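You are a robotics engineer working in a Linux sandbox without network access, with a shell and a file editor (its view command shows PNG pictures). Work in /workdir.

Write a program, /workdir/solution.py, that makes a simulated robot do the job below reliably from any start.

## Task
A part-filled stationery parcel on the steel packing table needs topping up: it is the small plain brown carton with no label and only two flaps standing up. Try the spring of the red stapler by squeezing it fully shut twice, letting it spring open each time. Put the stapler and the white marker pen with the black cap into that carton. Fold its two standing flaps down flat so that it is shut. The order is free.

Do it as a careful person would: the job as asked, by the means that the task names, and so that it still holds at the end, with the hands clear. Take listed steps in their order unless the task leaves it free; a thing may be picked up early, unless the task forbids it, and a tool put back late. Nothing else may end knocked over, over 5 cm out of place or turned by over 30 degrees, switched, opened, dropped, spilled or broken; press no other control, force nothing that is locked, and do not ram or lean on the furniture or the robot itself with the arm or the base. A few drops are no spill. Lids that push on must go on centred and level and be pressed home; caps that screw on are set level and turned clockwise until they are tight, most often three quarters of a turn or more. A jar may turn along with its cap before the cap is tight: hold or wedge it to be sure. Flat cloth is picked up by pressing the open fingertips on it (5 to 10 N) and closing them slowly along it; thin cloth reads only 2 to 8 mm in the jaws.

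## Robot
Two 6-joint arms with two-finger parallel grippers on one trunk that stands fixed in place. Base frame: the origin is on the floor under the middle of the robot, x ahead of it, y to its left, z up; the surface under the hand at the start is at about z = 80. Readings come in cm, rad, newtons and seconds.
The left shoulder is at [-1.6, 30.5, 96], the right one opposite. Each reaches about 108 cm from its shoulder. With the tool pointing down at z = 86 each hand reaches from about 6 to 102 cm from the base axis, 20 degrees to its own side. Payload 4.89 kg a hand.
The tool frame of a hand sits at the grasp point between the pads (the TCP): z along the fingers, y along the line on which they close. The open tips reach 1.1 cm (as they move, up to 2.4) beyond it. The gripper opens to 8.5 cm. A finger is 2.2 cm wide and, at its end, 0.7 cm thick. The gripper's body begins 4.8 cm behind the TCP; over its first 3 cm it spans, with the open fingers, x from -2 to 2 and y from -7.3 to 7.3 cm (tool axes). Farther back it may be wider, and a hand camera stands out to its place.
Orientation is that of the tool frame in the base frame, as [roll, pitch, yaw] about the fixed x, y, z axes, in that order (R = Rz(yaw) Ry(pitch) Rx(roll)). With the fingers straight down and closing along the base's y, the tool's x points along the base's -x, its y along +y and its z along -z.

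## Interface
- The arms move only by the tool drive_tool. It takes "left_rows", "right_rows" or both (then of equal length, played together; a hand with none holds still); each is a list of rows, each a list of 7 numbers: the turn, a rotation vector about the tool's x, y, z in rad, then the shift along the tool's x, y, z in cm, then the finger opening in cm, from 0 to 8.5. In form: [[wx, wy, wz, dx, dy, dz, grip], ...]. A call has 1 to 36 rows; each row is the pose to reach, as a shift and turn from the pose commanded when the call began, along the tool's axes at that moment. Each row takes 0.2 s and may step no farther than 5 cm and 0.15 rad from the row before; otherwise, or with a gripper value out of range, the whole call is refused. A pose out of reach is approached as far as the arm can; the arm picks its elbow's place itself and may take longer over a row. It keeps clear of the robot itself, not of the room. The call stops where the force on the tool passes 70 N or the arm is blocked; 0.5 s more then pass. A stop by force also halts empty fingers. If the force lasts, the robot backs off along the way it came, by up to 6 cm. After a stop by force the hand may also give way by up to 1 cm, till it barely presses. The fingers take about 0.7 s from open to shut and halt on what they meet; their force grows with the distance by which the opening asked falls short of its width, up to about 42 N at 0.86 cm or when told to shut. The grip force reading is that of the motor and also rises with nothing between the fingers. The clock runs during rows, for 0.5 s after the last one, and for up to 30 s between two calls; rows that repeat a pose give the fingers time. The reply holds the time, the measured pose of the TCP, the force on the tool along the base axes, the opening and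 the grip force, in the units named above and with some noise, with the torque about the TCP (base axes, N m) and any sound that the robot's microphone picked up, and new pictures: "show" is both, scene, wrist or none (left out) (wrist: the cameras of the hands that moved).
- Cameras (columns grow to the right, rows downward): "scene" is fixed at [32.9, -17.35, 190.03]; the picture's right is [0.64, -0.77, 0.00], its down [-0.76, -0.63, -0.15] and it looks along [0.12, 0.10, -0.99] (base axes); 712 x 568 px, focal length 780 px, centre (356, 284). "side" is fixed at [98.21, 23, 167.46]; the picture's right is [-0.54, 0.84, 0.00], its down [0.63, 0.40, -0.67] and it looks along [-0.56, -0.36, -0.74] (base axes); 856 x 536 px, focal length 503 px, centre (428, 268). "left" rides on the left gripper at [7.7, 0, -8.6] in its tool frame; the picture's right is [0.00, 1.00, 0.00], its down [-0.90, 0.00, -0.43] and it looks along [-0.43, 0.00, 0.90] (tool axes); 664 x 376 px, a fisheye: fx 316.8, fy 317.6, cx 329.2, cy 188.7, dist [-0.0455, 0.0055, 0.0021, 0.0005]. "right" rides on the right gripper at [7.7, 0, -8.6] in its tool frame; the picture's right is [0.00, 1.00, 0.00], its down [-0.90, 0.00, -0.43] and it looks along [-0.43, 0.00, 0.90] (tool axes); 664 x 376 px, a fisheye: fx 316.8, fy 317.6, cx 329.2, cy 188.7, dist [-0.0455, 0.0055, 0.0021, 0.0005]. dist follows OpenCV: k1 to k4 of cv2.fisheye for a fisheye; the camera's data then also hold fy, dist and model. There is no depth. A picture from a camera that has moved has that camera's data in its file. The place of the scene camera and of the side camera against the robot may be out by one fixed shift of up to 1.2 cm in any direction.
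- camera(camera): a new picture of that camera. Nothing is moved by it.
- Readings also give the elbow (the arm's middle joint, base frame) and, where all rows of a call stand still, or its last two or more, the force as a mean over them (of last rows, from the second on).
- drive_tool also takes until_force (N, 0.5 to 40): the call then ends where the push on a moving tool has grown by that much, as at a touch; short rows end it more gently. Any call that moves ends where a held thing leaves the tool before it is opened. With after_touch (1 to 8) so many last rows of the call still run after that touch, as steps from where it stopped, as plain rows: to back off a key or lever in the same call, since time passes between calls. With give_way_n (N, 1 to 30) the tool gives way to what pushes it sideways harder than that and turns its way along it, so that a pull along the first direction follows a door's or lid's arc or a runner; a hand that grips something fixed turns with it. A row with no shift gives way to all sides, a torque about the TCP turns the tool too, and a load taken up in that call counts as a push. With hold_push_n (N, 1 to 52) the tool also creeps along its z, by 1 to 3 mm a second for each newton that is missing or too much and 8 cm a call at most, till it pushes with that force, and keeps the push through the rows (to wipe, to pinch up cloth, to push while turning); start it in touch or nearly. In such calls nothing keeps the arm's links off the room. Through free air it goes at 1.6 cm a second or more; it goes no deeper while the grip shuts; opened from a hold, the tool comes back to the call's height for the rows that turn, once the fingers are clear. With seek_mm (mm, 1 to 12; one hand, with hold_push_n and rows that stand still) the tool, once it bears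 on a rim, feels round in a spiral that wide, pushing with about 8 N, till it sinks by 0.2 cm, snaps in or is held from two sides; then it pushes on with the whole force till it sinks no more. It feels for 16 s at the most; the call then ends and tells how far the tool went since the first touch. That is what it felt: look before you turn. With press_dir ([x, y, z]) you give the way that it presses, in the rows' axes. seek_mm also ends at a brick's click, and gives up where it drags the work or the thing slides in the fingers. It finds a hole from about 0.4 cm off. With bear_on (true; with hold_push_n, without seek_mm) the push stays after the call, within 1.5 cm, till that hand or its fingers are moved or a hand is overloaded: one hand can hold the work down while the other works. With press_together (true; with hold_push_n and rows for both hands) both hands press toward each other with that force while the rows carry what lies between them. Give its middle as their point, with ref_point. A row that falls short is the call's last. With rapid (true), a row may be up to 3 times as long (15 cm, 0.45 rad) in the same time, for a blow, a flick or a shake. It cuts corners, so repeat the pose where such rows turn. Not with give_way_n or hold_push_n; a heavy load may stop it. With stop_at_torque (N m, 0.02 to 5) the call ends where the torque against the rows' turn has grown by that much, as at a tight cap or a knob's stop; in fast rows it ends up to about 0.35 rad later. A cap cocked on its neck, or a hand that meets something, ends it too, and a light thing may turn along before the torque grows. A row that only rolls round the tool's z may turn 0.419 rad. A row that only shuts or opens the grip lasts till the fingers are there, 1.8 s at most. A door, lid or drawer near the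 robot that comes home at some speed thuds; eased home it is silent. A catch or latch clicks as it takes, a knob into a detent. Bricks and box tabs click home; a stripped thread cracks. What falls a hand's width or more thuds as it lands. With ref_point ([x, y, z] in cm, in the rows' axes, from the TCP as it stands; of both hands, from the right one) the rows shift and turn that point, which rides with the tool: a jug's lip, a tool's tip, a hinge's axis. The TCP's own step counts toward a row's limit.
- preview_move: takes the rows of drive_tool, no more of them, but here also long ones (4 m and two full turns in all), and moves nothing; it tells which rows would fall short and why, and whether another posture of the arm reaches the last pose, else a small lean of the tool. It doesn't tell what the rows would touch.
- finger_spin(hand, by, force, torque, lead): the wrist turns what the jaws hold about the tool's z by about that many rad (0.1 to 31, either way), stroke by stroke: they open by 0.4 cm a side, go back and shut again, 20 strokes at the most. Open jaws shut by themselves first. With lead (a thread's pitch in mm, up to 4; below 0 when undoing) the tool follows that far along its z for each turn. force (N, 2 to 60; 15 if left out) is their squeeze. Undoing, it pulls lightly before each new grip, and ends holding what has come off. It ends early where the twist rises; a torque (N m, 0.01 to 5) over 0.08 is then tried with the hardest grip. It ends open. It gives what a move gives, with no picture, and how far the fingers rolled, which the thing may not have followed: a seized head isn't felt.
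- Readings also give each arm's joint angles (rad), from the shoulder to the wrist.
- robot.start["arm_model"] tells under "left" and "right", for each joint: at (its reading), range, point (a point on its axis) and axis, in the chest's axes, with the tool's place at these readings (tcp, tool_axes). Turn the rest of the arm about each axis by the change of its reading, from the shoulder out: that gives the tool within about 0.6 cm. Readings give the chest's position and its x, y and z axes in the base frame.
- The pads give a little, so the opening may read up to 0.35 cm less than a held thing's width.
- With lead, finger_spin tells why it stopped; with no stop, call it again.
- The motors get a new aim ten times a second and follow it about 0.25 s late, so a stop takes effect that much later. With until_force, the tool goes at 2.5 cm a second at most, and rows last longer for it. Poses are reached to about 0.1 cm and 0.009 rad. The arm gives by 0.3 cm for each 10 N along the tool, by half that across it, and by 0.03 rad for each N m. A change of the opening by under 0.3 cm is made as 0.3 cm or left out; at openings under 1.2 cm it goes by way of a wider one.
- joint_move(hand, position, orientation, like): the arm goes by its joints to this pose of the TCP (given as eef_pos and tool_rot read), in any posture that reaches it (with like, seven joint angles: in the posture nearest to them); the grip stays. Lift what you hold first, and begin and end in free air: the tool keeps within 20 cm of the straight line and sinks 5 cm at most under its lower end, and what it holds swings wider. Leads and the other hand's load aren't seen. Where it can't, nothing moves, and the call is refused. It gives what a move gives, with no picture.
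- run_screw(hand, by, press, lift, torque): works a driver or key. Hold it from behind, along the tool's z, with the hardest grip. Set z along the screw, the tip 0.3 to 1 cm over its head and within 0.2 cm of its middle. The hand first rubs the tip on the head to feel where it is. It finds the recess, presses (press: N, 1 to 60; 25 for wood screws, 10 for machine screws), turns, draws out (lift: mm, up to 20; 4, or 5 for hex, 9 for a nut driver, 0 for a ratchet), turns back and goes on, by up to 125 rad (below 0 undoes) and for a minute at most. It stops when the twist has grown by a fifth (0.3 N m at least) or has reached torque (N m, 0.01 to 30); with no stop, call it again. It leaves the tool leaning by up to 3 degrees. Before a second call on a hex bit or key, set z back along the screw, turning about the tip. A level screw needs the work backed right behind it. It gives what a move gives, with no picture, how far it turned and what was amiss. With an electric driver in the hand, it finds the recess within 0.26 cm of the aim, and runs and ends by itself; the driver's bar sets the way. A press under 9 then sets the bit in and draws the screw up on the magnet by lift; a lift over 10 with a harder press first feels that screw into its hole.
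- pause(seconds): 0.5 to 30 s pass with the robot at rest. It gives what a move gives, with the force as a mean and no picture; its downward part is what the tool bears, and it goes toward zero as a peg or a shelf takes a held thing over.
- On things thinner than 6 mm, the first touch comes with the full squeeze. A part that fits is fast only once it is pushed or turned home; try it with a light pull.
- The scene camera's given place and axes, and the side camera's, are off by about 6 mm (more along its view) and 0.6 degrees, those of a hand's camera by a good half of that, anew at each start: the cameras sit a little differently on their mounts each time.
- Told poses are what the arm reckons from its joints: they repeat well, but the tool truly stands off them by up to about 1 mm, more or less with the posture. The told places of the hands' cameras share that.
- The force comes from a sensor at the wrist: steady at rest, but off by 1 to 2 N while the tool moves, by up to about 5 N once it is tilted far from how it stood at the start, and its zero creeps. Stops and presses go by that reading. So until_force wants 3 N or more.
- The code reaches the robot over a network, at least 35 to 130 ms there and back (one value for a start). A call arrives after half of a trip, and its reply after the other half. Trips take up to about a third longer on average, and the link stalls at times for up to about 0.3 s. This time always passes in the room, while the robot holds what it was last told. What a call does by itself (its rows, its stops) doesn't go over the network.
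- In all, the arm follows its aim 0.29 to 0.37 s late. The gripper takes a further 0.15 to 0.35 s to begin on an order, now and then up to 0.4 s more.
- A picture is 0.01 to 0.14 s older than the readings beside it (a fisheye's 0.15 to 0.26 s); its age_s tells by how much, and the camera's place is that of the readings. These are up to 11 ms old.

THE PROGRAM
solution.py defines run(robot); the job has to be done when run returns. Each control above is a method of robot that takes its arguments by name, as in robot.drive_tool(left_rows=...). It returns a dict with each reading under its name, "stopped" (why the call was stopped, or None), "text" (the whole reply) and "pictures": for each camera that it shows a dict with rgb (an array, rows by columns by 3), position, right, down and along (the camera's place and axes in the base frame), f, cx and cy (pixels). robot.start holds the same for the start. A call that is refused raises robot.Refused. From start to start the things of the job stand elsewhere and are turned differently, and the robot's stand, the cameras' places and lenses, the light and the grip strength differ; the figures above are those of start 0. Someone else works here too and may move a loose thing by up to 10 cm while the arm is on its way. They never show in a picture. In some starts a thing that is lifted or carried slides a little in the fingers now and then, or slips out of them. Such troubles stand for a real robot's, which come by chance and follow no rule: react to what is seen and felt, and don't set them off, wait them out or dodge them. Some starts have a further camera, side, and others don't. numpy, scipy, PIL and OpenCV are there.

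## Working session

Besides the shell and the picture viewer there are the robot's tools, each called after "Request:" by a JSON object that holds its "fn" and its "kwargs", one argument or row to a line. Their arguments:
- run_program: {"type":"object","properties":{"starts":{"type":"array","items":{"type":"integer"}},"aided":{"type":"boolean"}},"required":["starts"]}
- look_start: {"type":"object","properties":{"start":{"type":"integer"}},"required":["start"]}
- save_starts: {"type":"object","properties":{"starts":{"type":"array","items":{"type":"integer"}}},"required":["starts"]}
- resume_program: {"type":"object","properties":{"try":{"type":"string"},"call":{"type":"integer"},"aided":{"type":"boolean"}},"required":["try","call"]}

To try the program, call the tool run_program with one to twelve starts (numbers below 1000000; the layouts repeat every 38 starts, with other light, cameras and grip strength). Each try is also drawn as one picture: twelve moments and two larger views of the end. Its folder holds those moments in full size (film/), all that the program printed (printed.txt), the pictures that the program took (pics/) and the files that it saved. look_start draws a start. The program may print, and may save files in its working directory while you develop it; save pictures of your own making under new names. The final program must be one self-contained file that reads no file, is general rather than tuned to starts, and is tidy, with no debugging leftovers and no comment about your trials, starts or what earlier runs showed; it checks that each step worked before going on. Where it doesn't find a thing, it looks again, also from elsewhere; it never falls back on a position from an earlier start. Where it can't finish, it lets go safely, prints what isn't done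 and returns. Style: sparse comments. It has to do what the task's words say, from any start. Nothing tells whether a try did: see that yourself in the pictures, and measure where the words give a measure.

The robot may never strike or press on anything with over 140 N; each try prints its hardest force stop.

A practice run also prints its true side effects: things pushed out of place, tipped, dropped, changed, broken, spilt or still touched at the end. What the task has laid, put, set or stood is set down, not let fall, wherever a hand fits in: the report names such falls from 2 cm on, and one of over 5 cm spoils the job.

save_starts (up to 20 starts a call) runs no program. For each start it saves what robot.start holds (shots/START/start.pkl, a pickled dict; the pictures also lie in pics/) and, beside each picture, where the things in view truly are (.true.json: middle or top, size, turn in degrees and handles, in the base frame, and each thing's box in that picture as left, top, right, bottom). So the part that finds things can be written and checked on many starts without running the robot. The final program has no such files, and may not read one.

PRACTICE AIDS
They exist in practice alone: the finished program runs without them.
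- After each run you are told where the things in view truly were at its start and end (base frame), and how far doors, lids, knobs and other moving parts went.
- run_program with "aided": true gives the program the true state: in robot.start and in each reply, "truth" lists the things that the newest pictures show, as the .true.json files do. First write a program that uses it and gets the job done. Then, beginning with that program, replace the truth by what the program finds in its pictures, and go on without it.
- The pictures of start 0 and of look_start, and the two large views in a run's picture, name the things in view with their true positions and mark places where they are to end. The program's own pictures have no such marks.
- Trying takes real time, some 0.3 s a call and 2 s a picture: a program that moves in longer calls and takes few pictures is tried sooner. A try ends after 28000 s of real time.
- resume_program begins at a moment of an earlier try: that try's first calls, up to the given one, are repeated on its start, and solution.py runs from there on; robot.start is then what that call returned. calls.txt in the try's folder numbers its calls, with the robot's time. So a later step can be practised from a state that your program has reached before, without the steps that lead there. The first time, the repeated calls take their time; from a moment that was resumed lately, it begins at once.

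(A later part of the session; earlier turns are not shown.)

View /workdir/v/a.png

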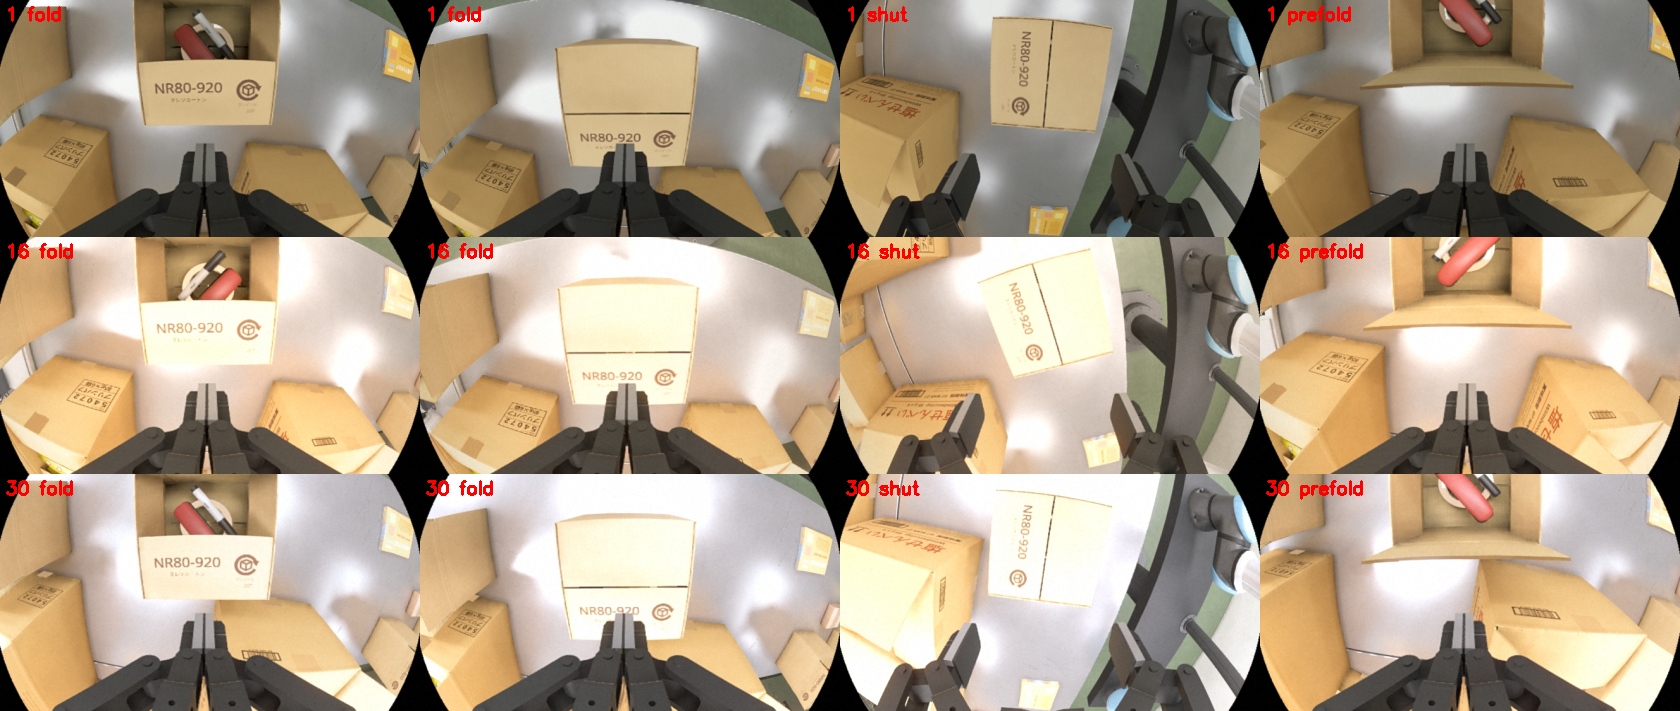

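```bash
cd /workdir; ls -la . dev runs | head -100; wc -l dev/*.py; cat dev/p1_geom.py
```

```text
.:
total 64
drwxr-xr-x  8 agent agent  4096 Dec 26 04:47 .
drwxr-xr-x 22 root  root   4096 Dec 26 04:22 ..
drwxr-xr-x  2 agent agent  4096 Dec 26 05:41 dev
-rw-r--r--  1 agent agent   854 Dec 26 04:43 mont.py
drwxr-xr-x  2 agent agent  4096 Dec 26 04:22 pics
drwxr-xr-x 17 agent agent  4096 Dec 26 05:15 runs
drwxr-xr-x 40 agent agent  4096 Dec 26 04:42 shots
-rw-r--r--  1 agent agent 24175 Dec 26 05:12 solution.py
drwxr-xr-x  3 agent agent  4096 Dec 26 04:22 start0
-rw-r--r--  1 agent agent   850 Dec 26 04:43 tab.py
drwxr-xr-x  2 agent agent  4096 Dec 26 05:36 v

dev:
total 124
drwxr-xr-x 2 agent agent  4096 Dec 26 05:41 .
drwxr-xr-x 8 agent agent  4096 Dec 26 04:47 ..
-rw-r--r-- 1 agent agent  8987 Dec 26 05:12 a1.py
-rw-r--r-- 1 agent agent  1814 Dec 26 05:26 b1.py
-rw-r--r-- 1 agent agent  2202 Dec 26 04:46 base.py
-rw-r--r-- 1 agent agent  1309 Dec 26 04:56 cam.py
-rw-r--r-- 1 agent agent   619 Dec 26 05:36 draw.py
-rw-r--r-- 1 agent agent  2324 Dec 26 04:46 e1.py
-rw-r--r-- 1 agent agent  1519 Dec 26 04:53 e2.py
-rw-r--r-- 1 agent agent  2556 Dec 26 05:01 geo.py
-rw-r--r-- 1 agent agent  1556 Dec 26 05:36 lib.py
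-rw-r--r-- 1 agent agent   498 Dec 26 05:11 logs.py
-rw-r--r-- 1 agent agent  1803 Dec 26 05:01 opt1.py
-rw-r--r-- 1 agent agent  6050 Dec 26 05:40 p1_geom.py
-rw-r--r-- 1 agent agent  3118 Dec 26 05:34 p2_things.py
-rw-r--r-- 1 agent agent 13456 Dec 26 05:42 p3_vision.py
-rw-r--r-- 1 agent agent  6431 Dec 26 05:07 p4_robot.py
-rw-r--r-- 1 agent agent  1418 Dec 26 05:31 v1.py
-rw-r--r-- 1 agent agent  1320 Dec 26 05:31 v2.py
-rw-r--r-- 1 agent agent   715 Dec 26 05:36 v3.py
-rw-r--r-- 1 agent agent   505 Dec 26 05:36 v4.py
-rw-r--r-- 1 agent agent   809 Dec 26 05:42 v5.py
-rw-r--r-- 1 agent agent   753 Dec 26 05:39 v6.py
-rw-r--r-- 1 agent agent   980 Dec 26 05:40 v7.py

runs:
total 68
drwxr-xr-x 17 agent agent 4096 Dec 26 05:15 .
drwxr-xr-x  8 agent agent 4096 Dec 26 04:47 ..
drwxr-xr-x  4 agent agent 4096 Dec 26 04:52 003_start0
drwxr-xr-x  4 agent agent 4096 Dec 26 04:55 004_start0
drwxr-xr-x  4 agent agent 4096 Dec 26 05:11 005_start0
drwxr-xr-x  4 agent agent 4096 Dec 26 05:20 006_start1
drwxr-xr-x  4 agent agent 4096 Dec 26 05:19 006_start11
drwxr-xr-x  4 agent agent 4096 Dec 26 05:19 006_start13
drwxr-xr-x  4 agent agent 4096 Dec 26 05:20 006_start16
drwxr-xr-x  4 agent agent 4096 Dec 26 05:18 006_start19
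drwxr-xr-x  4 agent agent 4096 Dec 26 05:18 006_start23
drwxr-xr-x  4 agent agent 4096 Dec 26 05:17 006_start26
drwxr-xr-x  4 agent agent 4096 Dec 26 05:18 006_start30
drwxr-xr-x  4 agent agent 4096 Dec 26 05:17 006_start36
drwxr-xr-x  4 agent agent 4096 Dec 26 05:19 006_start37
drwxr-xr-x  4 agent agent 4096 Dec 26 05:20 006_start4
drwxr-xr-x  4 agent agent 4096 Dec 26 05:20 006_start7
  152 dev/a1.py
   32 dev/b1.py
   42 dev/base.py
   24 dev/cam.py
   10 dev/draw.py
   45 dev/e1.py
   33 dev/e2.py
   54 dev/geo.py
   28 dev/lib.py
   12 dev/logs.py
   34 dev/opt1.py
  155 dev/p1_geom.py
   65 dev/p2_things.py
  256 dev/p3_vision.py
  120 dev/p4_robot.py
   25 dev/v1.py
   21 dev/v2.py
   10 dev/v3.py
   11 dev/v4.py
   13 dev/v5.py
   12 dev/v6.py
   16 dev/v7.py
 1170 total
"""Try the stapler's spring, pack the stapler and the marker into the small carton, fold it shut.

Lengths are in cm and angles in rad, in the robot's base frame. A pose is a pair (position, rotation matrix).
"""
import cv2
import numpy as np
from scipy import ndimage
from scipy.optimize import least_squares
from scipy.spatial.transform import Rotation, Slerp

HANDS = ("left", "right")
TABLE = 80.0
UP = np.array([0.0, 0.0, 1.0])
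FLIP = np.diag([1.0, -1.0, -1.0])
OPEN = 8.5
RNG = np.random.default_rng(0)


class Stuck(Exception):
    """The job cannot go on."""


# ---------------------------------------------------------------- geometry

def norm(v):
    return np.sqrt(dot(v, v))


def dot(a, b):
    return np.einsum("...i,...i->...", a, b)


def unit(v):
    v = np.asarray(v, float)
    return v / (norm(v)[..., None] + 1e-9)


def vec(x, y, z):
    return np.stack(np.broadcast_arrays(x, y, z), -1).astype(float)


def turn(axis, angle):
    angle = np.asarray(angle, float)
    return Rotation.from_euler(axis, angle.reshape(-1, 1)).as_matrix().reshape(angle.shape + (3, 3))


def compose(a, b):
    return a[0] + np.einsum("...ij,...j->...i", a[1], b[0]), a[1] @ b[1]


def invert(a):
    back = np.swapaxes(a[1], -1, -2)
    return -np.einsum("...ij,...j->...i", back, a[0]), back


def carry(pose, points):
    return pose[0][..., None, :] + points @ np.swapaxes(pose[1], -1, -2)


def angle_between(a, b):
    return float(Rotation.from_matrix(a.T @ b).magnitude())


def chain(a, b, count, radius):
    """Spheres (x, y, z, radius) in a row from a to b."""
    return np.column_stack([np.linspace(a, b, count), np.full(count, radius)])


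def segment_distance(points, a, b):
    t = np.clip((points - a) @ (b - a) / ((b - a) @ (b - a)), 0, 1)
    return norm(points - a - t[..., None] * (b - a))


def search(score, low, high, first=600, rounds=8):
    """Maximise a vectorised score over a box by sampling ever closer to the best points."""
    low, high = np.array(low, float), np.array(high, float)
    tried = RNG.uniform(low, high, (first, len(low)))
    value = score(tried)
    for spread in np.geomspace(0.1, 0.004, rounds):
        best = np.argsort(-value)[:16]
        a, b, c = tried[best][RNG.integers(len(best), size=(3, 160))]
        new = a + RNG.uniform(0, 0.8, (160, 1)) ** 2 * (b - c) + RNG.normal(size=a.shape) * spread * (high - low)
        new = np.clip(new, low, high)
        tried, value = np.vstack([tried[best], new]), np.r_[value[best], score(new)]
    return tried[value.argmax()], float(value.max())


# ---------------------------------------------------------------- the robot's shape

def tip_reach(gap):
    return 2.4 - 1.3 * (gap / OPEN) ** 2.5


def hand_spheres(gap):
    tip, parts = tip_reach(gap), [chain((0, 0, -12.5), (0, 0, -27.5), 7, 4.0)]
    for y in (-1, 1):
        for x in (-1, 1):
            parts.append(chain((.5 * x, y * (gap / 2 + .55), tip - .6), (.5 * x, y * (gap / 2 + .8), tip - 3.6), 3, .65))
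            parts.append(chain((x, y * (gap / 2 + 2.3), tip - 5), (1.1 * x, y * (5.5 + .14 * gap), 2 * tip - 11), 4, .95))
        parts.append([[0, 2.2 * y, -7, 2.2]])
        parts.append([[x, .7 * y, z, .85] for x, z in ((9.4, -10.1), (8.8, -8.8), (7.8, -10.7), (-4.9, -8.8), (-4.9, -11.1))])
    return np.vstack(parts)


class Arm:
    """Closed-form posture of one arm, elbow up, for any number of tool poses."""
    UPPER, FORE, OFFSET, WRIST_1, WRIST_2, TOOL = 42.5, 39.2, 13.4, 12.7, 10.0, 24.2
    ROLL_LIMIT = 2.95

    def __init__(self, start, hand):
        self.base = np.array(start["arm_model"][hand]["point"][0]) + start["chest position"]
        self.side = 1 if hand == "left" else -1

    def wrist(self, position, along):
        centre = position - self.TOOL * along
        x, y = centre[..., 0] - self.base[0], centre[..., 1] - self.base[1]
        bearing = np.arctan2(y, x) + self.side * np.arcsin(np.clip(self.OFFSET / np.hypot(x, y), 0, 1))
        out = vec(np.cos(bearing), np.sin(bearing), 0)
        across = np.cross(UP, out)
        return centre, out, across, unit(np.cross(along, across))

    def roll(self, pose):
        along, x = pose[1][..., 2], pose[1][..., 0]
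        link = self.wrist(pose[0], along)[3]
        return np.arctan2(dot(np.cross(x, link), along), -dot(link, x))

    def rotation(self, position, along, roll):
        link = self.wrist(position, along)[3]
        x = -link * np.cos(roll)[..., None] - np.cross(along, link) * np.sin(roll)[..., None]
        return np.stack([x, np.cross(along, x), along], -1)

    def links(self, pose):
        """The links as (from, to, radius), and how much reach and joint range is to spare."""
        along = pose[1][..., 2]
        centre, out, across, link = self.wrist(pose[0], along)
        second = centre - self.WRIST_2 * link
        first = second + self.WRIST_1 * self.side * across
        x, y = dot(first - self.base, out), first[..., 2] - self.base[2]
        span = np.hypot(x, y)
        lift = np.arctan2(y, x) + np.arccos(np.clip((self.UPPER ** 2 + span ** 2 - self.FORE ** 2) / (2 * self.UPPER * span), -1, 1))
        upper = self.UPPER * (np.cos(lift)[..., None] * out + np.sin(lift)[..., None] * UP)
        elbow, shoulder = self.base + upper, self.base - self.OFFSET * self.side * across
        spare = np.min([self.UPPER + self.FORE - 0.8 - span, span - 24, x - 12, 20 * (0.9 - np.abs(dot(along, across))),
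                        20 * (self.ROLL_LIMIT - np.abs(self.roll(pose)))], 0)
        return [(centre, second - 3 * link, 4.4), (second, first + 3 * self.side * across, 4.4),
                (first, elbow, 6.0), (shoulder + upper, shoulder, 6.0)], spare

    def spheres(self, pose, tool):
        links, spare = self.links(pose)
        points, radii = [carry(pose, tool[:, :3])], [tool[:, 3]]
        for (a, b, radius), count in zip(links, (5, 6, 10, 6)):
            points.append(np.linspace(a, b, count, axis=-2))
            radii.append(np.full(count, radius))
        return np.concatenate(points, -2), np.concatenate(radii), spare
```

```bash
cd /workdir; cat dev/p2_things.py; cat dev/p3_vision.py
```

```text
# ---------------------------------------------------------------- the things

class Carton:
    """Its x runs from one standing flap to the other; the two side flaps hang inside."""
    HALF, RIM, HINGE, FLAP, HANG = 9.75, 20.15, 19.9, 9.7, np.radians(168)
    ROLL_OUTER, ROLL_INNER, ROLL_TOP = 5.35, 3.8, 5.6

    def __init__(self, x, y, yaw, flaps=(0.0, 0.0), roll=(0.0, 0.0)):
        self.yaw, self.flaps, self.roll = yaw, np.array(flaps, float), np.array(roll, float)
        self.pose = (vec(x, y, TABLE), turn("z", yaw))

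    def local(self, points):
        return (points - self.pose[0]) @ self.pose[1]

    def holds(self, point):
        x, y, z = self.local(point)
        return max(abs(x), abs(y)) < self.HALF and z < self.RIM

    def distance(self, points):
        x, y, z = np.moveaxis(self.local(points).astype(np.float32), -1, 0)

        def panel(inward, sideways, rise, angle):
            c, s = np.cos(angle), np.sin(angle)
            along, off = inward * s + rise * c, inward * c - rise * s
            beyond = np.maximum(np.abs(along - self.FLAP / 2) - self.FLAP / 2, 0)
            return np.sqrt(off ** 2 + beyond ** 2 + np.maximum(sideways - self.HALF, 0) ** 2) - 0.22

        ax, ay = np.abs(x), np.abs(y)
        walls = np.hypot(np.maximum(ax, ay) - self.HALF + 0.3, np.maximum(z - self.RIM + 0.3, 0)) - 0.3
        standing = panel(self.HALF - 0.15 - ax, ay, z - self.HINGE, np.where(x < 0, *self.flaps.astype(np.float32)))
        return np.minimum(np.minimum(walls, standing), panel(self.HALF - 0.25 - ay, ax, z - self.RIM, float(self.HANG)))


class Pen:
    """Its x runs along the axis toward the cap, from the middle."""
    name = "marker"
    spheres = chain((-5.9, 0, 0), (5.9, 0, 0), 6, 0.9)
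    capsule = (vec(-5.9, 0, 0), vec(5.9, 0, 0), 0.9)
    rest, widths, opening, release = 0.9, (1.1, 2.3), 4.2, 0.8
    grips, lane, lean = (-2.5, 1.0), (2.5, 3.1), 0.26

    @staticmethod
    def grasp(at, pitch, flip):
        rotation = turn("y", pitch) @ turn("z", np.pi * flip) @ FLIP
        depth = (0.7 - 1.1 * np.abs(np.sin(pitch))) / np.cos(pitch)
        return vec(at, 0, 0) + rotation[..., 2] * (depth - 2.4)[..., None], rotation


class Stapler:
    """Its x runs toward the nose, from the middle of the base's underside."""
    name = "stapler"
    spheres = np.vstack([chain((-5.7, 0, 1.8), (5.7, 0, 1.8), 6, 1.9), chain((-5.5, 0, 2.8), (5.2, 0, 4.1), 3, 1.7)])
    capsule = (vec(-5.5, 0, 2.2), vec(5.2, 0, 3.0), 2.7)
    cover = np.array([(x, side * y, z) for side in (-1, 1) for x, y, z in (
        (-7.2, .85, 3.1), (-6.95, 1.3, 3.8), (-6.65, 1.65, 3.0), (-5.85, 1.7, 4.0), (-2, 1.1, 4.95), (0, 1.5, 2.9),
        (.15, 1.8, 5.1), (2.5, 1.0, 5.65), (5, 1.2, 3.7), (6.1, 1.55, 5.3), (5.85, .9, 5.9), (6.5, 1.2, 4.35), (6.85, .75, 5.35))])
    rest, widths, opening, release = 0.0, (2.7, 4.2), 6.2, 0.8
    grips, lane, lean = (-2.0, 2.0), (0.0, 2.2), 0.0

    @staticmethod
    def grasp(at, pitch, flip):
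        rotation = turn("y", pitch) @ turn("z", np.pi * flip) @ FLIP
        return vec(at, 0, 4.3 + 0.12 * at) - 0.5 * rotation[..., 2], rotation


# ---------------------------------------------------------------- seeing

class View:
    """A picture with its camera. Colours are kept as logarithms, and as NaN where the robot's spheres hide them."""

    def __init__(self, picture, centres, radii):
        self.position = np.array(picture["position"], float)
        self.axes = np.array([picture[key] for key in ("right", "down", "along")], float)
        self.focal = np.array([picture["f"], picture.get("fy", picture["f"])])
        self.centre = np.array([picture["cx"], picture["cy"]])
        self.fisheye = picture.get("dist")
        red, green, blue = np.log(cv2.GaussianBlur(picture["rgb"].astype(np.float32), (0, 0), 0.8) + 12).transpose(2, 0, 1)
        self.light, self.red = (red + green + blue) / 3, red + blue - 2 * green
        self.brown = red - blue - np.percentile(red - blue, 15)
        hidden = np.zeros(red.shape, np.uint8)
        hidden[[0, -1]] = hidden[:, [0, -1]] = 1
        for pixel, distance, radius in zip(self.project(centres), norm(centres - self.position), radii):
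            if distance > radius + 2 and norm(pixel) < 2000:
                size = self.focal[0] * (1.1 * radius / distance + 0.02)
                cv2.circle(hidden, (int(pixel[0]), int(pixel[1])), int(size), 1, -1)
        self.hidden = hidden > 0
        self.light[self.hidden] = self.brown[self.hidden] = np.nan

    def project(self, points):
        local = (points - self.position) @ self.axes.T
        flat, depth = local[..., :2], local[..., 2]
        if self.fisheye is None:
            return self.centre + self.focal * flat / np.maximum(depth, 0.1)[..., None]
        radius = norm(flat) + 1e-9
        angle = np.arctan2(radius, depth)
        bent = angle * np.polyval([*self.fisheye[::-1], 1], np.minimum(angle, 1.5) ** 2)
        return self.centre + self.focal * flat * (np.where(angle < 1.02, bent, 9) / radius)[..., None]

    def rays(self, pixels):
        flat = (pixels - self.centre) / self.focal
        if self.fisheye is not None:
            angles = np.linspace(0, 1.5, 100)
            angle = np.interp(norm(flat), angles * np.polyval([*self.fisheye[::-1], 1], angles ** 2), angles)
            flat = unit(flat) * np.tan(angle)[..., None]
        return unit(vec(flat[..., 0], flat[..., 1], 1) @ self.axes)

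    def look(self, image, points):
        return sample(image, self.project(points))


def sample(image, pixels):
    """The image's values at these pixels; NaN outside it."""
    flat = pixels.reshape(-1, 2).astype(np.float32)
    grid = np.resize(flat, (len(flat) // 1000 + 1, 1000, 2))
    values = cv2.remap(image, grid, None, cv2.INTER_LINEAR, borderValue=float("nan"))
    return values.ravel()[:len(flat)].reshape(pixels.shape[:-1])


def squash(contrast, half):
    return np.nan_to_num(contrast / (np.abs(contrast) + half))


def lying(x, height):
    """Level poses from rows of (x, y, yaw)."""
    return vec(x[..., 0], x[..., 1], height), turn("z", x[..., 2])


def peaks(candidates, values, apart, count):
    """The best candidates that lie apart from each other."""
    found = []
    while len(found) < count and len(values):
        found.append(candidates[values.argmax()])
        far = norm(candidates[:, :2] - found[-1][:2]) > apart
        candidates, values = candidates[far], values[far]
    return found


def work_area(step):
    return np.mgrid[24:95:step, -75:80:step].reshape(2, -1).T


def with_yaws(places, yaws):
    return np.column_stack([np.repeat(places, len(yaws), 0), np.tile(yaws, len(places))])


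def in_parts(score, x):
    return np.concatenate([score(x[i:i + 3000]) for i in range(0, len(x), 3000)] or [[]])


def flap_edges(sign, angles):
    """The three free edges of a standing flap at these angles: (angle, edge, end, xyz)."""
    hinge, half = vec(sign * Carton.HALF, 0, Carton.HINGE), vec(0, Carton.HALF - 0.3, 0)
    tip = hinge + Carton.FLAP * vec(-sign * np.sin(angles), 0, np.cos(angles))
    corners = np.stack(np.broadcast_arrays(hinge - half, tip - half, tip + half, hinge + half), -2)
    return np.stack([corners[..., :3, :], corners[..., 1:, :]], -2)


def outline(view, pose, edges, middle, reach, count):
    """How well cardboard ends at the edges, which lie round the middle, and how long they look: (pose, edge)."""
    points = np.linspace(edges[..., 0, :], edges[..., 1, :], 2 * count + 1, axis=-2)[..., 1::2, :]
    points = carry(pose, points.reshape(points.shape[:-3] + (-1, 3)))
    pixels = view.project(points).reshape(len(points), -1, count, 2)
    tangent = np.gradient(pixels, axis=2)
    normal = unit(tangent[..., ::-1] * [1, -1])
    normal *= reach * np.sign(dot(normal, pixels - view.project(carry(pose, middle))[:, None]))[..., None]
    brown, light = sample(view.brown, pixels - normal), sample(view.light, pixels - normal)
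    value = (squash(np.maximum(brown - sample(view.brown, pixels + normal), 0), 0.25)
             + 0.3 * squash(np.abs(light - sample(view.light, pixels + normal)), 0.2)
             - np.nan_to_num(np.clip(1 - 5 * brown, 0, 1)))
    return value.mean(-1), norm(tangent).sum(-1)


def spot_cartons(view):
    """Places (x, y, yaw) where a small carton with two flaps up and a tape roll in it may stand, with their scores."""
    corners = Carton.HALF * np.array([(-1, -1, 0), (1, -1, 0), (1, 1, 0), (-1, 1, 0)])
    rim = corners + Carton.RIM * UP
    edges = np.vstack([flap_edges(-1, 0.05), flap_edges(1, 0.05), np.stack([corners, np.roll(corners, 1, 0)], 1),
                       np.stack([corners, rim], 1), rim.reshape(2, 2, 3)])
    scale = view.focal[0] / (view.position[2] - TABLE - Carton.RIM)

    def score(x, reach, count):
        value, length = outline(view, lying(x, TABLE), edges, Carton.RIM * UP[None], reach * scale, count)
        return (value * length).sum(-1) / scale / 100

    places = work_area(2.0)
    places = places[view.look(view.brown, vec(*places.T, TABLE + Carton.RIM)) > 0.25]
    rows, span = with_yaws(places, np.arange(-np.pi / 2, np.pi / 2, 0.16)), np.array([2.5, 2.5, 0.15])
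    fits = [search(lambda x: score(x, 0.6, 8), row - span, row + span, 300, 4)
            for row in peaks(rows, in_parts(lambda x: score(x, 1.5, 3), rows), 12, 4)]
    return [(x, value + fit_roll(view, x[:2])[1]) for x, value in fits]


def fit_carton(view, guess, span, swing):
    """The place (x, y, yaw) of the open carton below a hand's camera, and how clearly it shows across and along."""
    half, x = Carton.HALF, np.array(guess, float)

    def lines(image, way, offset, height):
        """The image along two lines that lie so far to each side of the middle: (yaw, shift, side, sample)."""
        points = vec(shifts[:, None, None] + [[-offset], [offset]], np.linspace(-length, length, 13), height)
        points = points[..., [1, 0, 2]] if way else points
        values = view.look(image, carry((vec(x[0], x[1], TABLE), turn("z", yaws)), points.reshape(-1, 3)))
        return values.reshape(len(yaws), *points.shape[:-1])

    def step(image, way, offset, height, soft):
        return squash(lines(image, way, offset - 0.3, height) - lines(image, way, offset + 0.3, height), soft).mean(-1)

    for span, swing, pitch, length in ((span, swing, 0.15, 5), (min(span, 2.5), 0.06, 0.07, 7)):
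        shifts, yaws = np.arange(-span, span, pitch), x[2] + np.arange(-swing, swing, pitch / 6)
        sides = [lines(view.light, 0, half - 0.25 + aside, Carton.HINGE) for aside in (-0.3, 0.3)]
        crease = squash(lines(view.light, 0, half - 0.25, Carton.HINGE) - np.maximum(*sides), 0.05).mean(-1)
        along = (crease + 0.5 * np.abs(step(view.light, 0, half - 0.35, 0.6, 0.08))).mean(-1)
        across = (step(view.brown, 1, half - 0.25, Carton.RIM, 0.3) - 0.6 * step(view.light, 1, half - 2.25, 10.7, 0.1)).mean(-1)
        best = (along.max(1) + across.max(1)).argmax()
        x[:2] += turn("z", yaws[best])[:2, :2] @ shifts[[along[best].argmax(), across[best].argmax()]]
        x[2] = yaws[best]
    return x, across[best].max(), along[best].max()


def fit_flaps(sights, low, high):
    """The angles of the two standing flaps, from pairs of a view and the carton's place in it."""
    angles = np.arange(low, high, 0.01)

    def score(sign):
        edges = flap_edges(sign, angles)
        return sum(outline(view, lying(x, TABLE), edges, edges.mean((1, 2))[:, None], 2.5, 12)[0] @ [1, 2, 1] for view, x in sights)

    return [angles[score(sign).argmax()] for sign in (-1, 1)]


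def fit_roll(view, guess):
    """The middle of the tape roll's pale ring, and how clearly it shows."""
    around = turn("z", np.linspace(0, 2 * np.pi, 24, endpoint=False))[..., 0]
    radii = np.array([Carton.ROLL_INNER - 0.4, Carton.ROLL_INNER + 0.4, Carton.ROLL_OUTER - 0.4, Carton.ROLL_OUTER + 0.4])
    image = cv2.GaussianBlur(view.light, (0, 0), 1.2)

    def score(x):
        centres = vec(x[:, 0], x[:, 1], TABLE + Carton.ROLL_TOP)
        light = view.look(image, centres[:, None] + radii[:, None, None, None] * around)
        return squash(light[[1, 2]] - light[[0, 3]], 0.15).mean((0, 2))

    return search(score, guess - 4.5, guess + 4.5)


def pen_score(view, pose, reach):
    """How well a dark cap, a white barrel and a dark plug show at these poses; at most 1."""
    axis = pose[1][..., 0]
    side = unit(np.cross(view.position - pose[0], axis))
    frame = pose[0], np.stack([axis, side, np.cross(axis, side)], -1)
    inner, outer = 0.85 - reach, 1.05 + reach

    def look(points, image=view.light):
        return view.look(image, carry(frame, np.array(points)))

    def step(bright, dark):
        return squash(look(bright) - look(dark), 0.3).mean(-1)

    cap, barrel = (2.7, 4.2, 5.7), [(s, t, 0.7) for s, t in ((-4.8, 0), (-3.7, 0.3), (-0.8, -0.3), (0.5, 0))]
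    signs = np.array([
        step([(1.7 - reach, t, 0.7) for t in (-0.4, 0.4)], [(1.7 + reach, t, 0.7) for t in (-0.4, 0.4)]),
        step([(-5.95 + reach, t, 0.7) for t in (-0.3, 0.3)], [(-6.35, t, 0.7) for t in (-0.3, 0.3)]),
        step([(-7.1 - reach, 0, 0.2), (-6.35, outer, 0.2), (-6.35, -outer, 0.2)], [(-6.35, t, 0.6) for t in (0, inner, -inner)]),
        step([(7.0 + reach, 0, 0.2)], [(6.65 - reach, 0, 0.5)]),
        *[step([(s, k * outer, 0) for s in cap], [(s, k * inner, 0.3) for s in cap]) for k in (-1, 1)],
        squash(look(barrel).min(-1) - look([(s, 0.4, 0.7) for s in cap]).mean(-1), 0.3)])
    flaws = np.clip(look(barrel + [(4.2, 0, 0.8)], view.brown).mean(-1) - 0.3, 0, 1) + 0.2 * look(barrel).std(-1)
    return 0.6 * signs.mean(0) + 0.4 * np.sort(signs, 0)[:3].mean(0) - np.nan_to_num(flaws)


def spot_pens(view, height=TABLE + Pen.rest, places=None):
    """Places (x, y, yaw) where the marker may lie, with their scores."""
    caps = work_area(0.5) if places is None else places
    around = 2 * turn("z", np.arange(8) * np.pi / 4)[..., 0]
    centres = vec(*caps.T, height)
    darker = view.look(view.light, centres[:, None] + around) - view.look(view.light, centres)[:, None]
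    rows = with_yaws(caps[(darker > 0.15).sum(1) >= 4], np.arange(-np.pi, np.pi, 0.075))
    rows[:, :2] -= 4.2 * turn("z", rows[:, 2])[:, :2, 0]
    span = np.array([0.8, 0.8, 0.1])
    return [search(lambda x: pen_score(view, lying(x, height), 0.4), row - span, row + span, 200, 5)
            for row in peaks(rows, in_parts(lambda x: pen_score(view, lying(x, height), 0.7), rows), 5, 3)]


class Patch:
    """A red patch of a picture, by how far its outline reaches in each direction as seen from the camera."""

    def __init__(self, view, contour):
        rays = view.rays(contour)
        self.eye, self.middle = view.position, unit(rays.min(0) + rays.max(0))
        first = unit(np.cross(self.middle, view.axes[0]))
        ways = turn("z", np.linspace(0, 2 * np.pi, 32, endpoint=False))[:, :2, 0] @ [first, np.cross(self.middle, first)]
        reach = rays @ ways.T / (rays @ self.middle)[:, None]
        outermost = contour[reach.argmax(0)]
        self.ways, self.reach = ways, reach.max(0) + 0.5 / view.focal[0]
        self.whole = np.isfinite(sample(view.light, outermost + 0.5) + sample(view.light, outermost - 1.5))

    def score(self, pose):
        """How well the stapler's cover at these poses fills the outline; at most 1."""
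        points = carry(pose, Stapler.cover) - self.eye
        depth = np.maximum(points @ self.middle, 1)
        distance = depth.mean(-1, keepdims=True)
        error = ((points @ self.ways.T / depth[..., None]).max(-2) - self.reach) * distance / (0.22 + distance / 400)
        match = 1 / (1 + error ** 2) - 0.02 * np.clip(-error, 0, 20)
        return np.where(self.whole | (error < 0), match, np.maximum(match, 0.4)).mean(-1)

    def place(self, height):
        return (self.eye + self.middle * (height - self.eye[2]) / min(self.middle[2], -0.05))[:2]


def red_patches(view):
    mask = cv2.morphologyEx((view.red > 0.22).astype(np.uint8), cv2.MORPH_OPEN, np.ones((3, 3)))
    contours = cv2.findContours(mask, cv2.RETR_EXTERNAL, cv2.CHAIN_APPROX_NONE)[0]
    return [Patch(view, c[:, 0].astype(float)) for c in sorted(contours, key=cv2.contourArea)[-8:] if cv2.contourArea(c) > 150]


def spot_staplers(view, height=TABLE):
    """Places (x, y, yaw) where the stapler may stand, with their scores."""
    found = []
    for patch in red_patches(view):
        middle = patch.place(height + 4.3)
        found.append(search(lambda x: patch.score(lying(x, height)), [*middle - 2.5, -np.pi], [*middle + 2.5, np.pi], 1000))
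    return found
```

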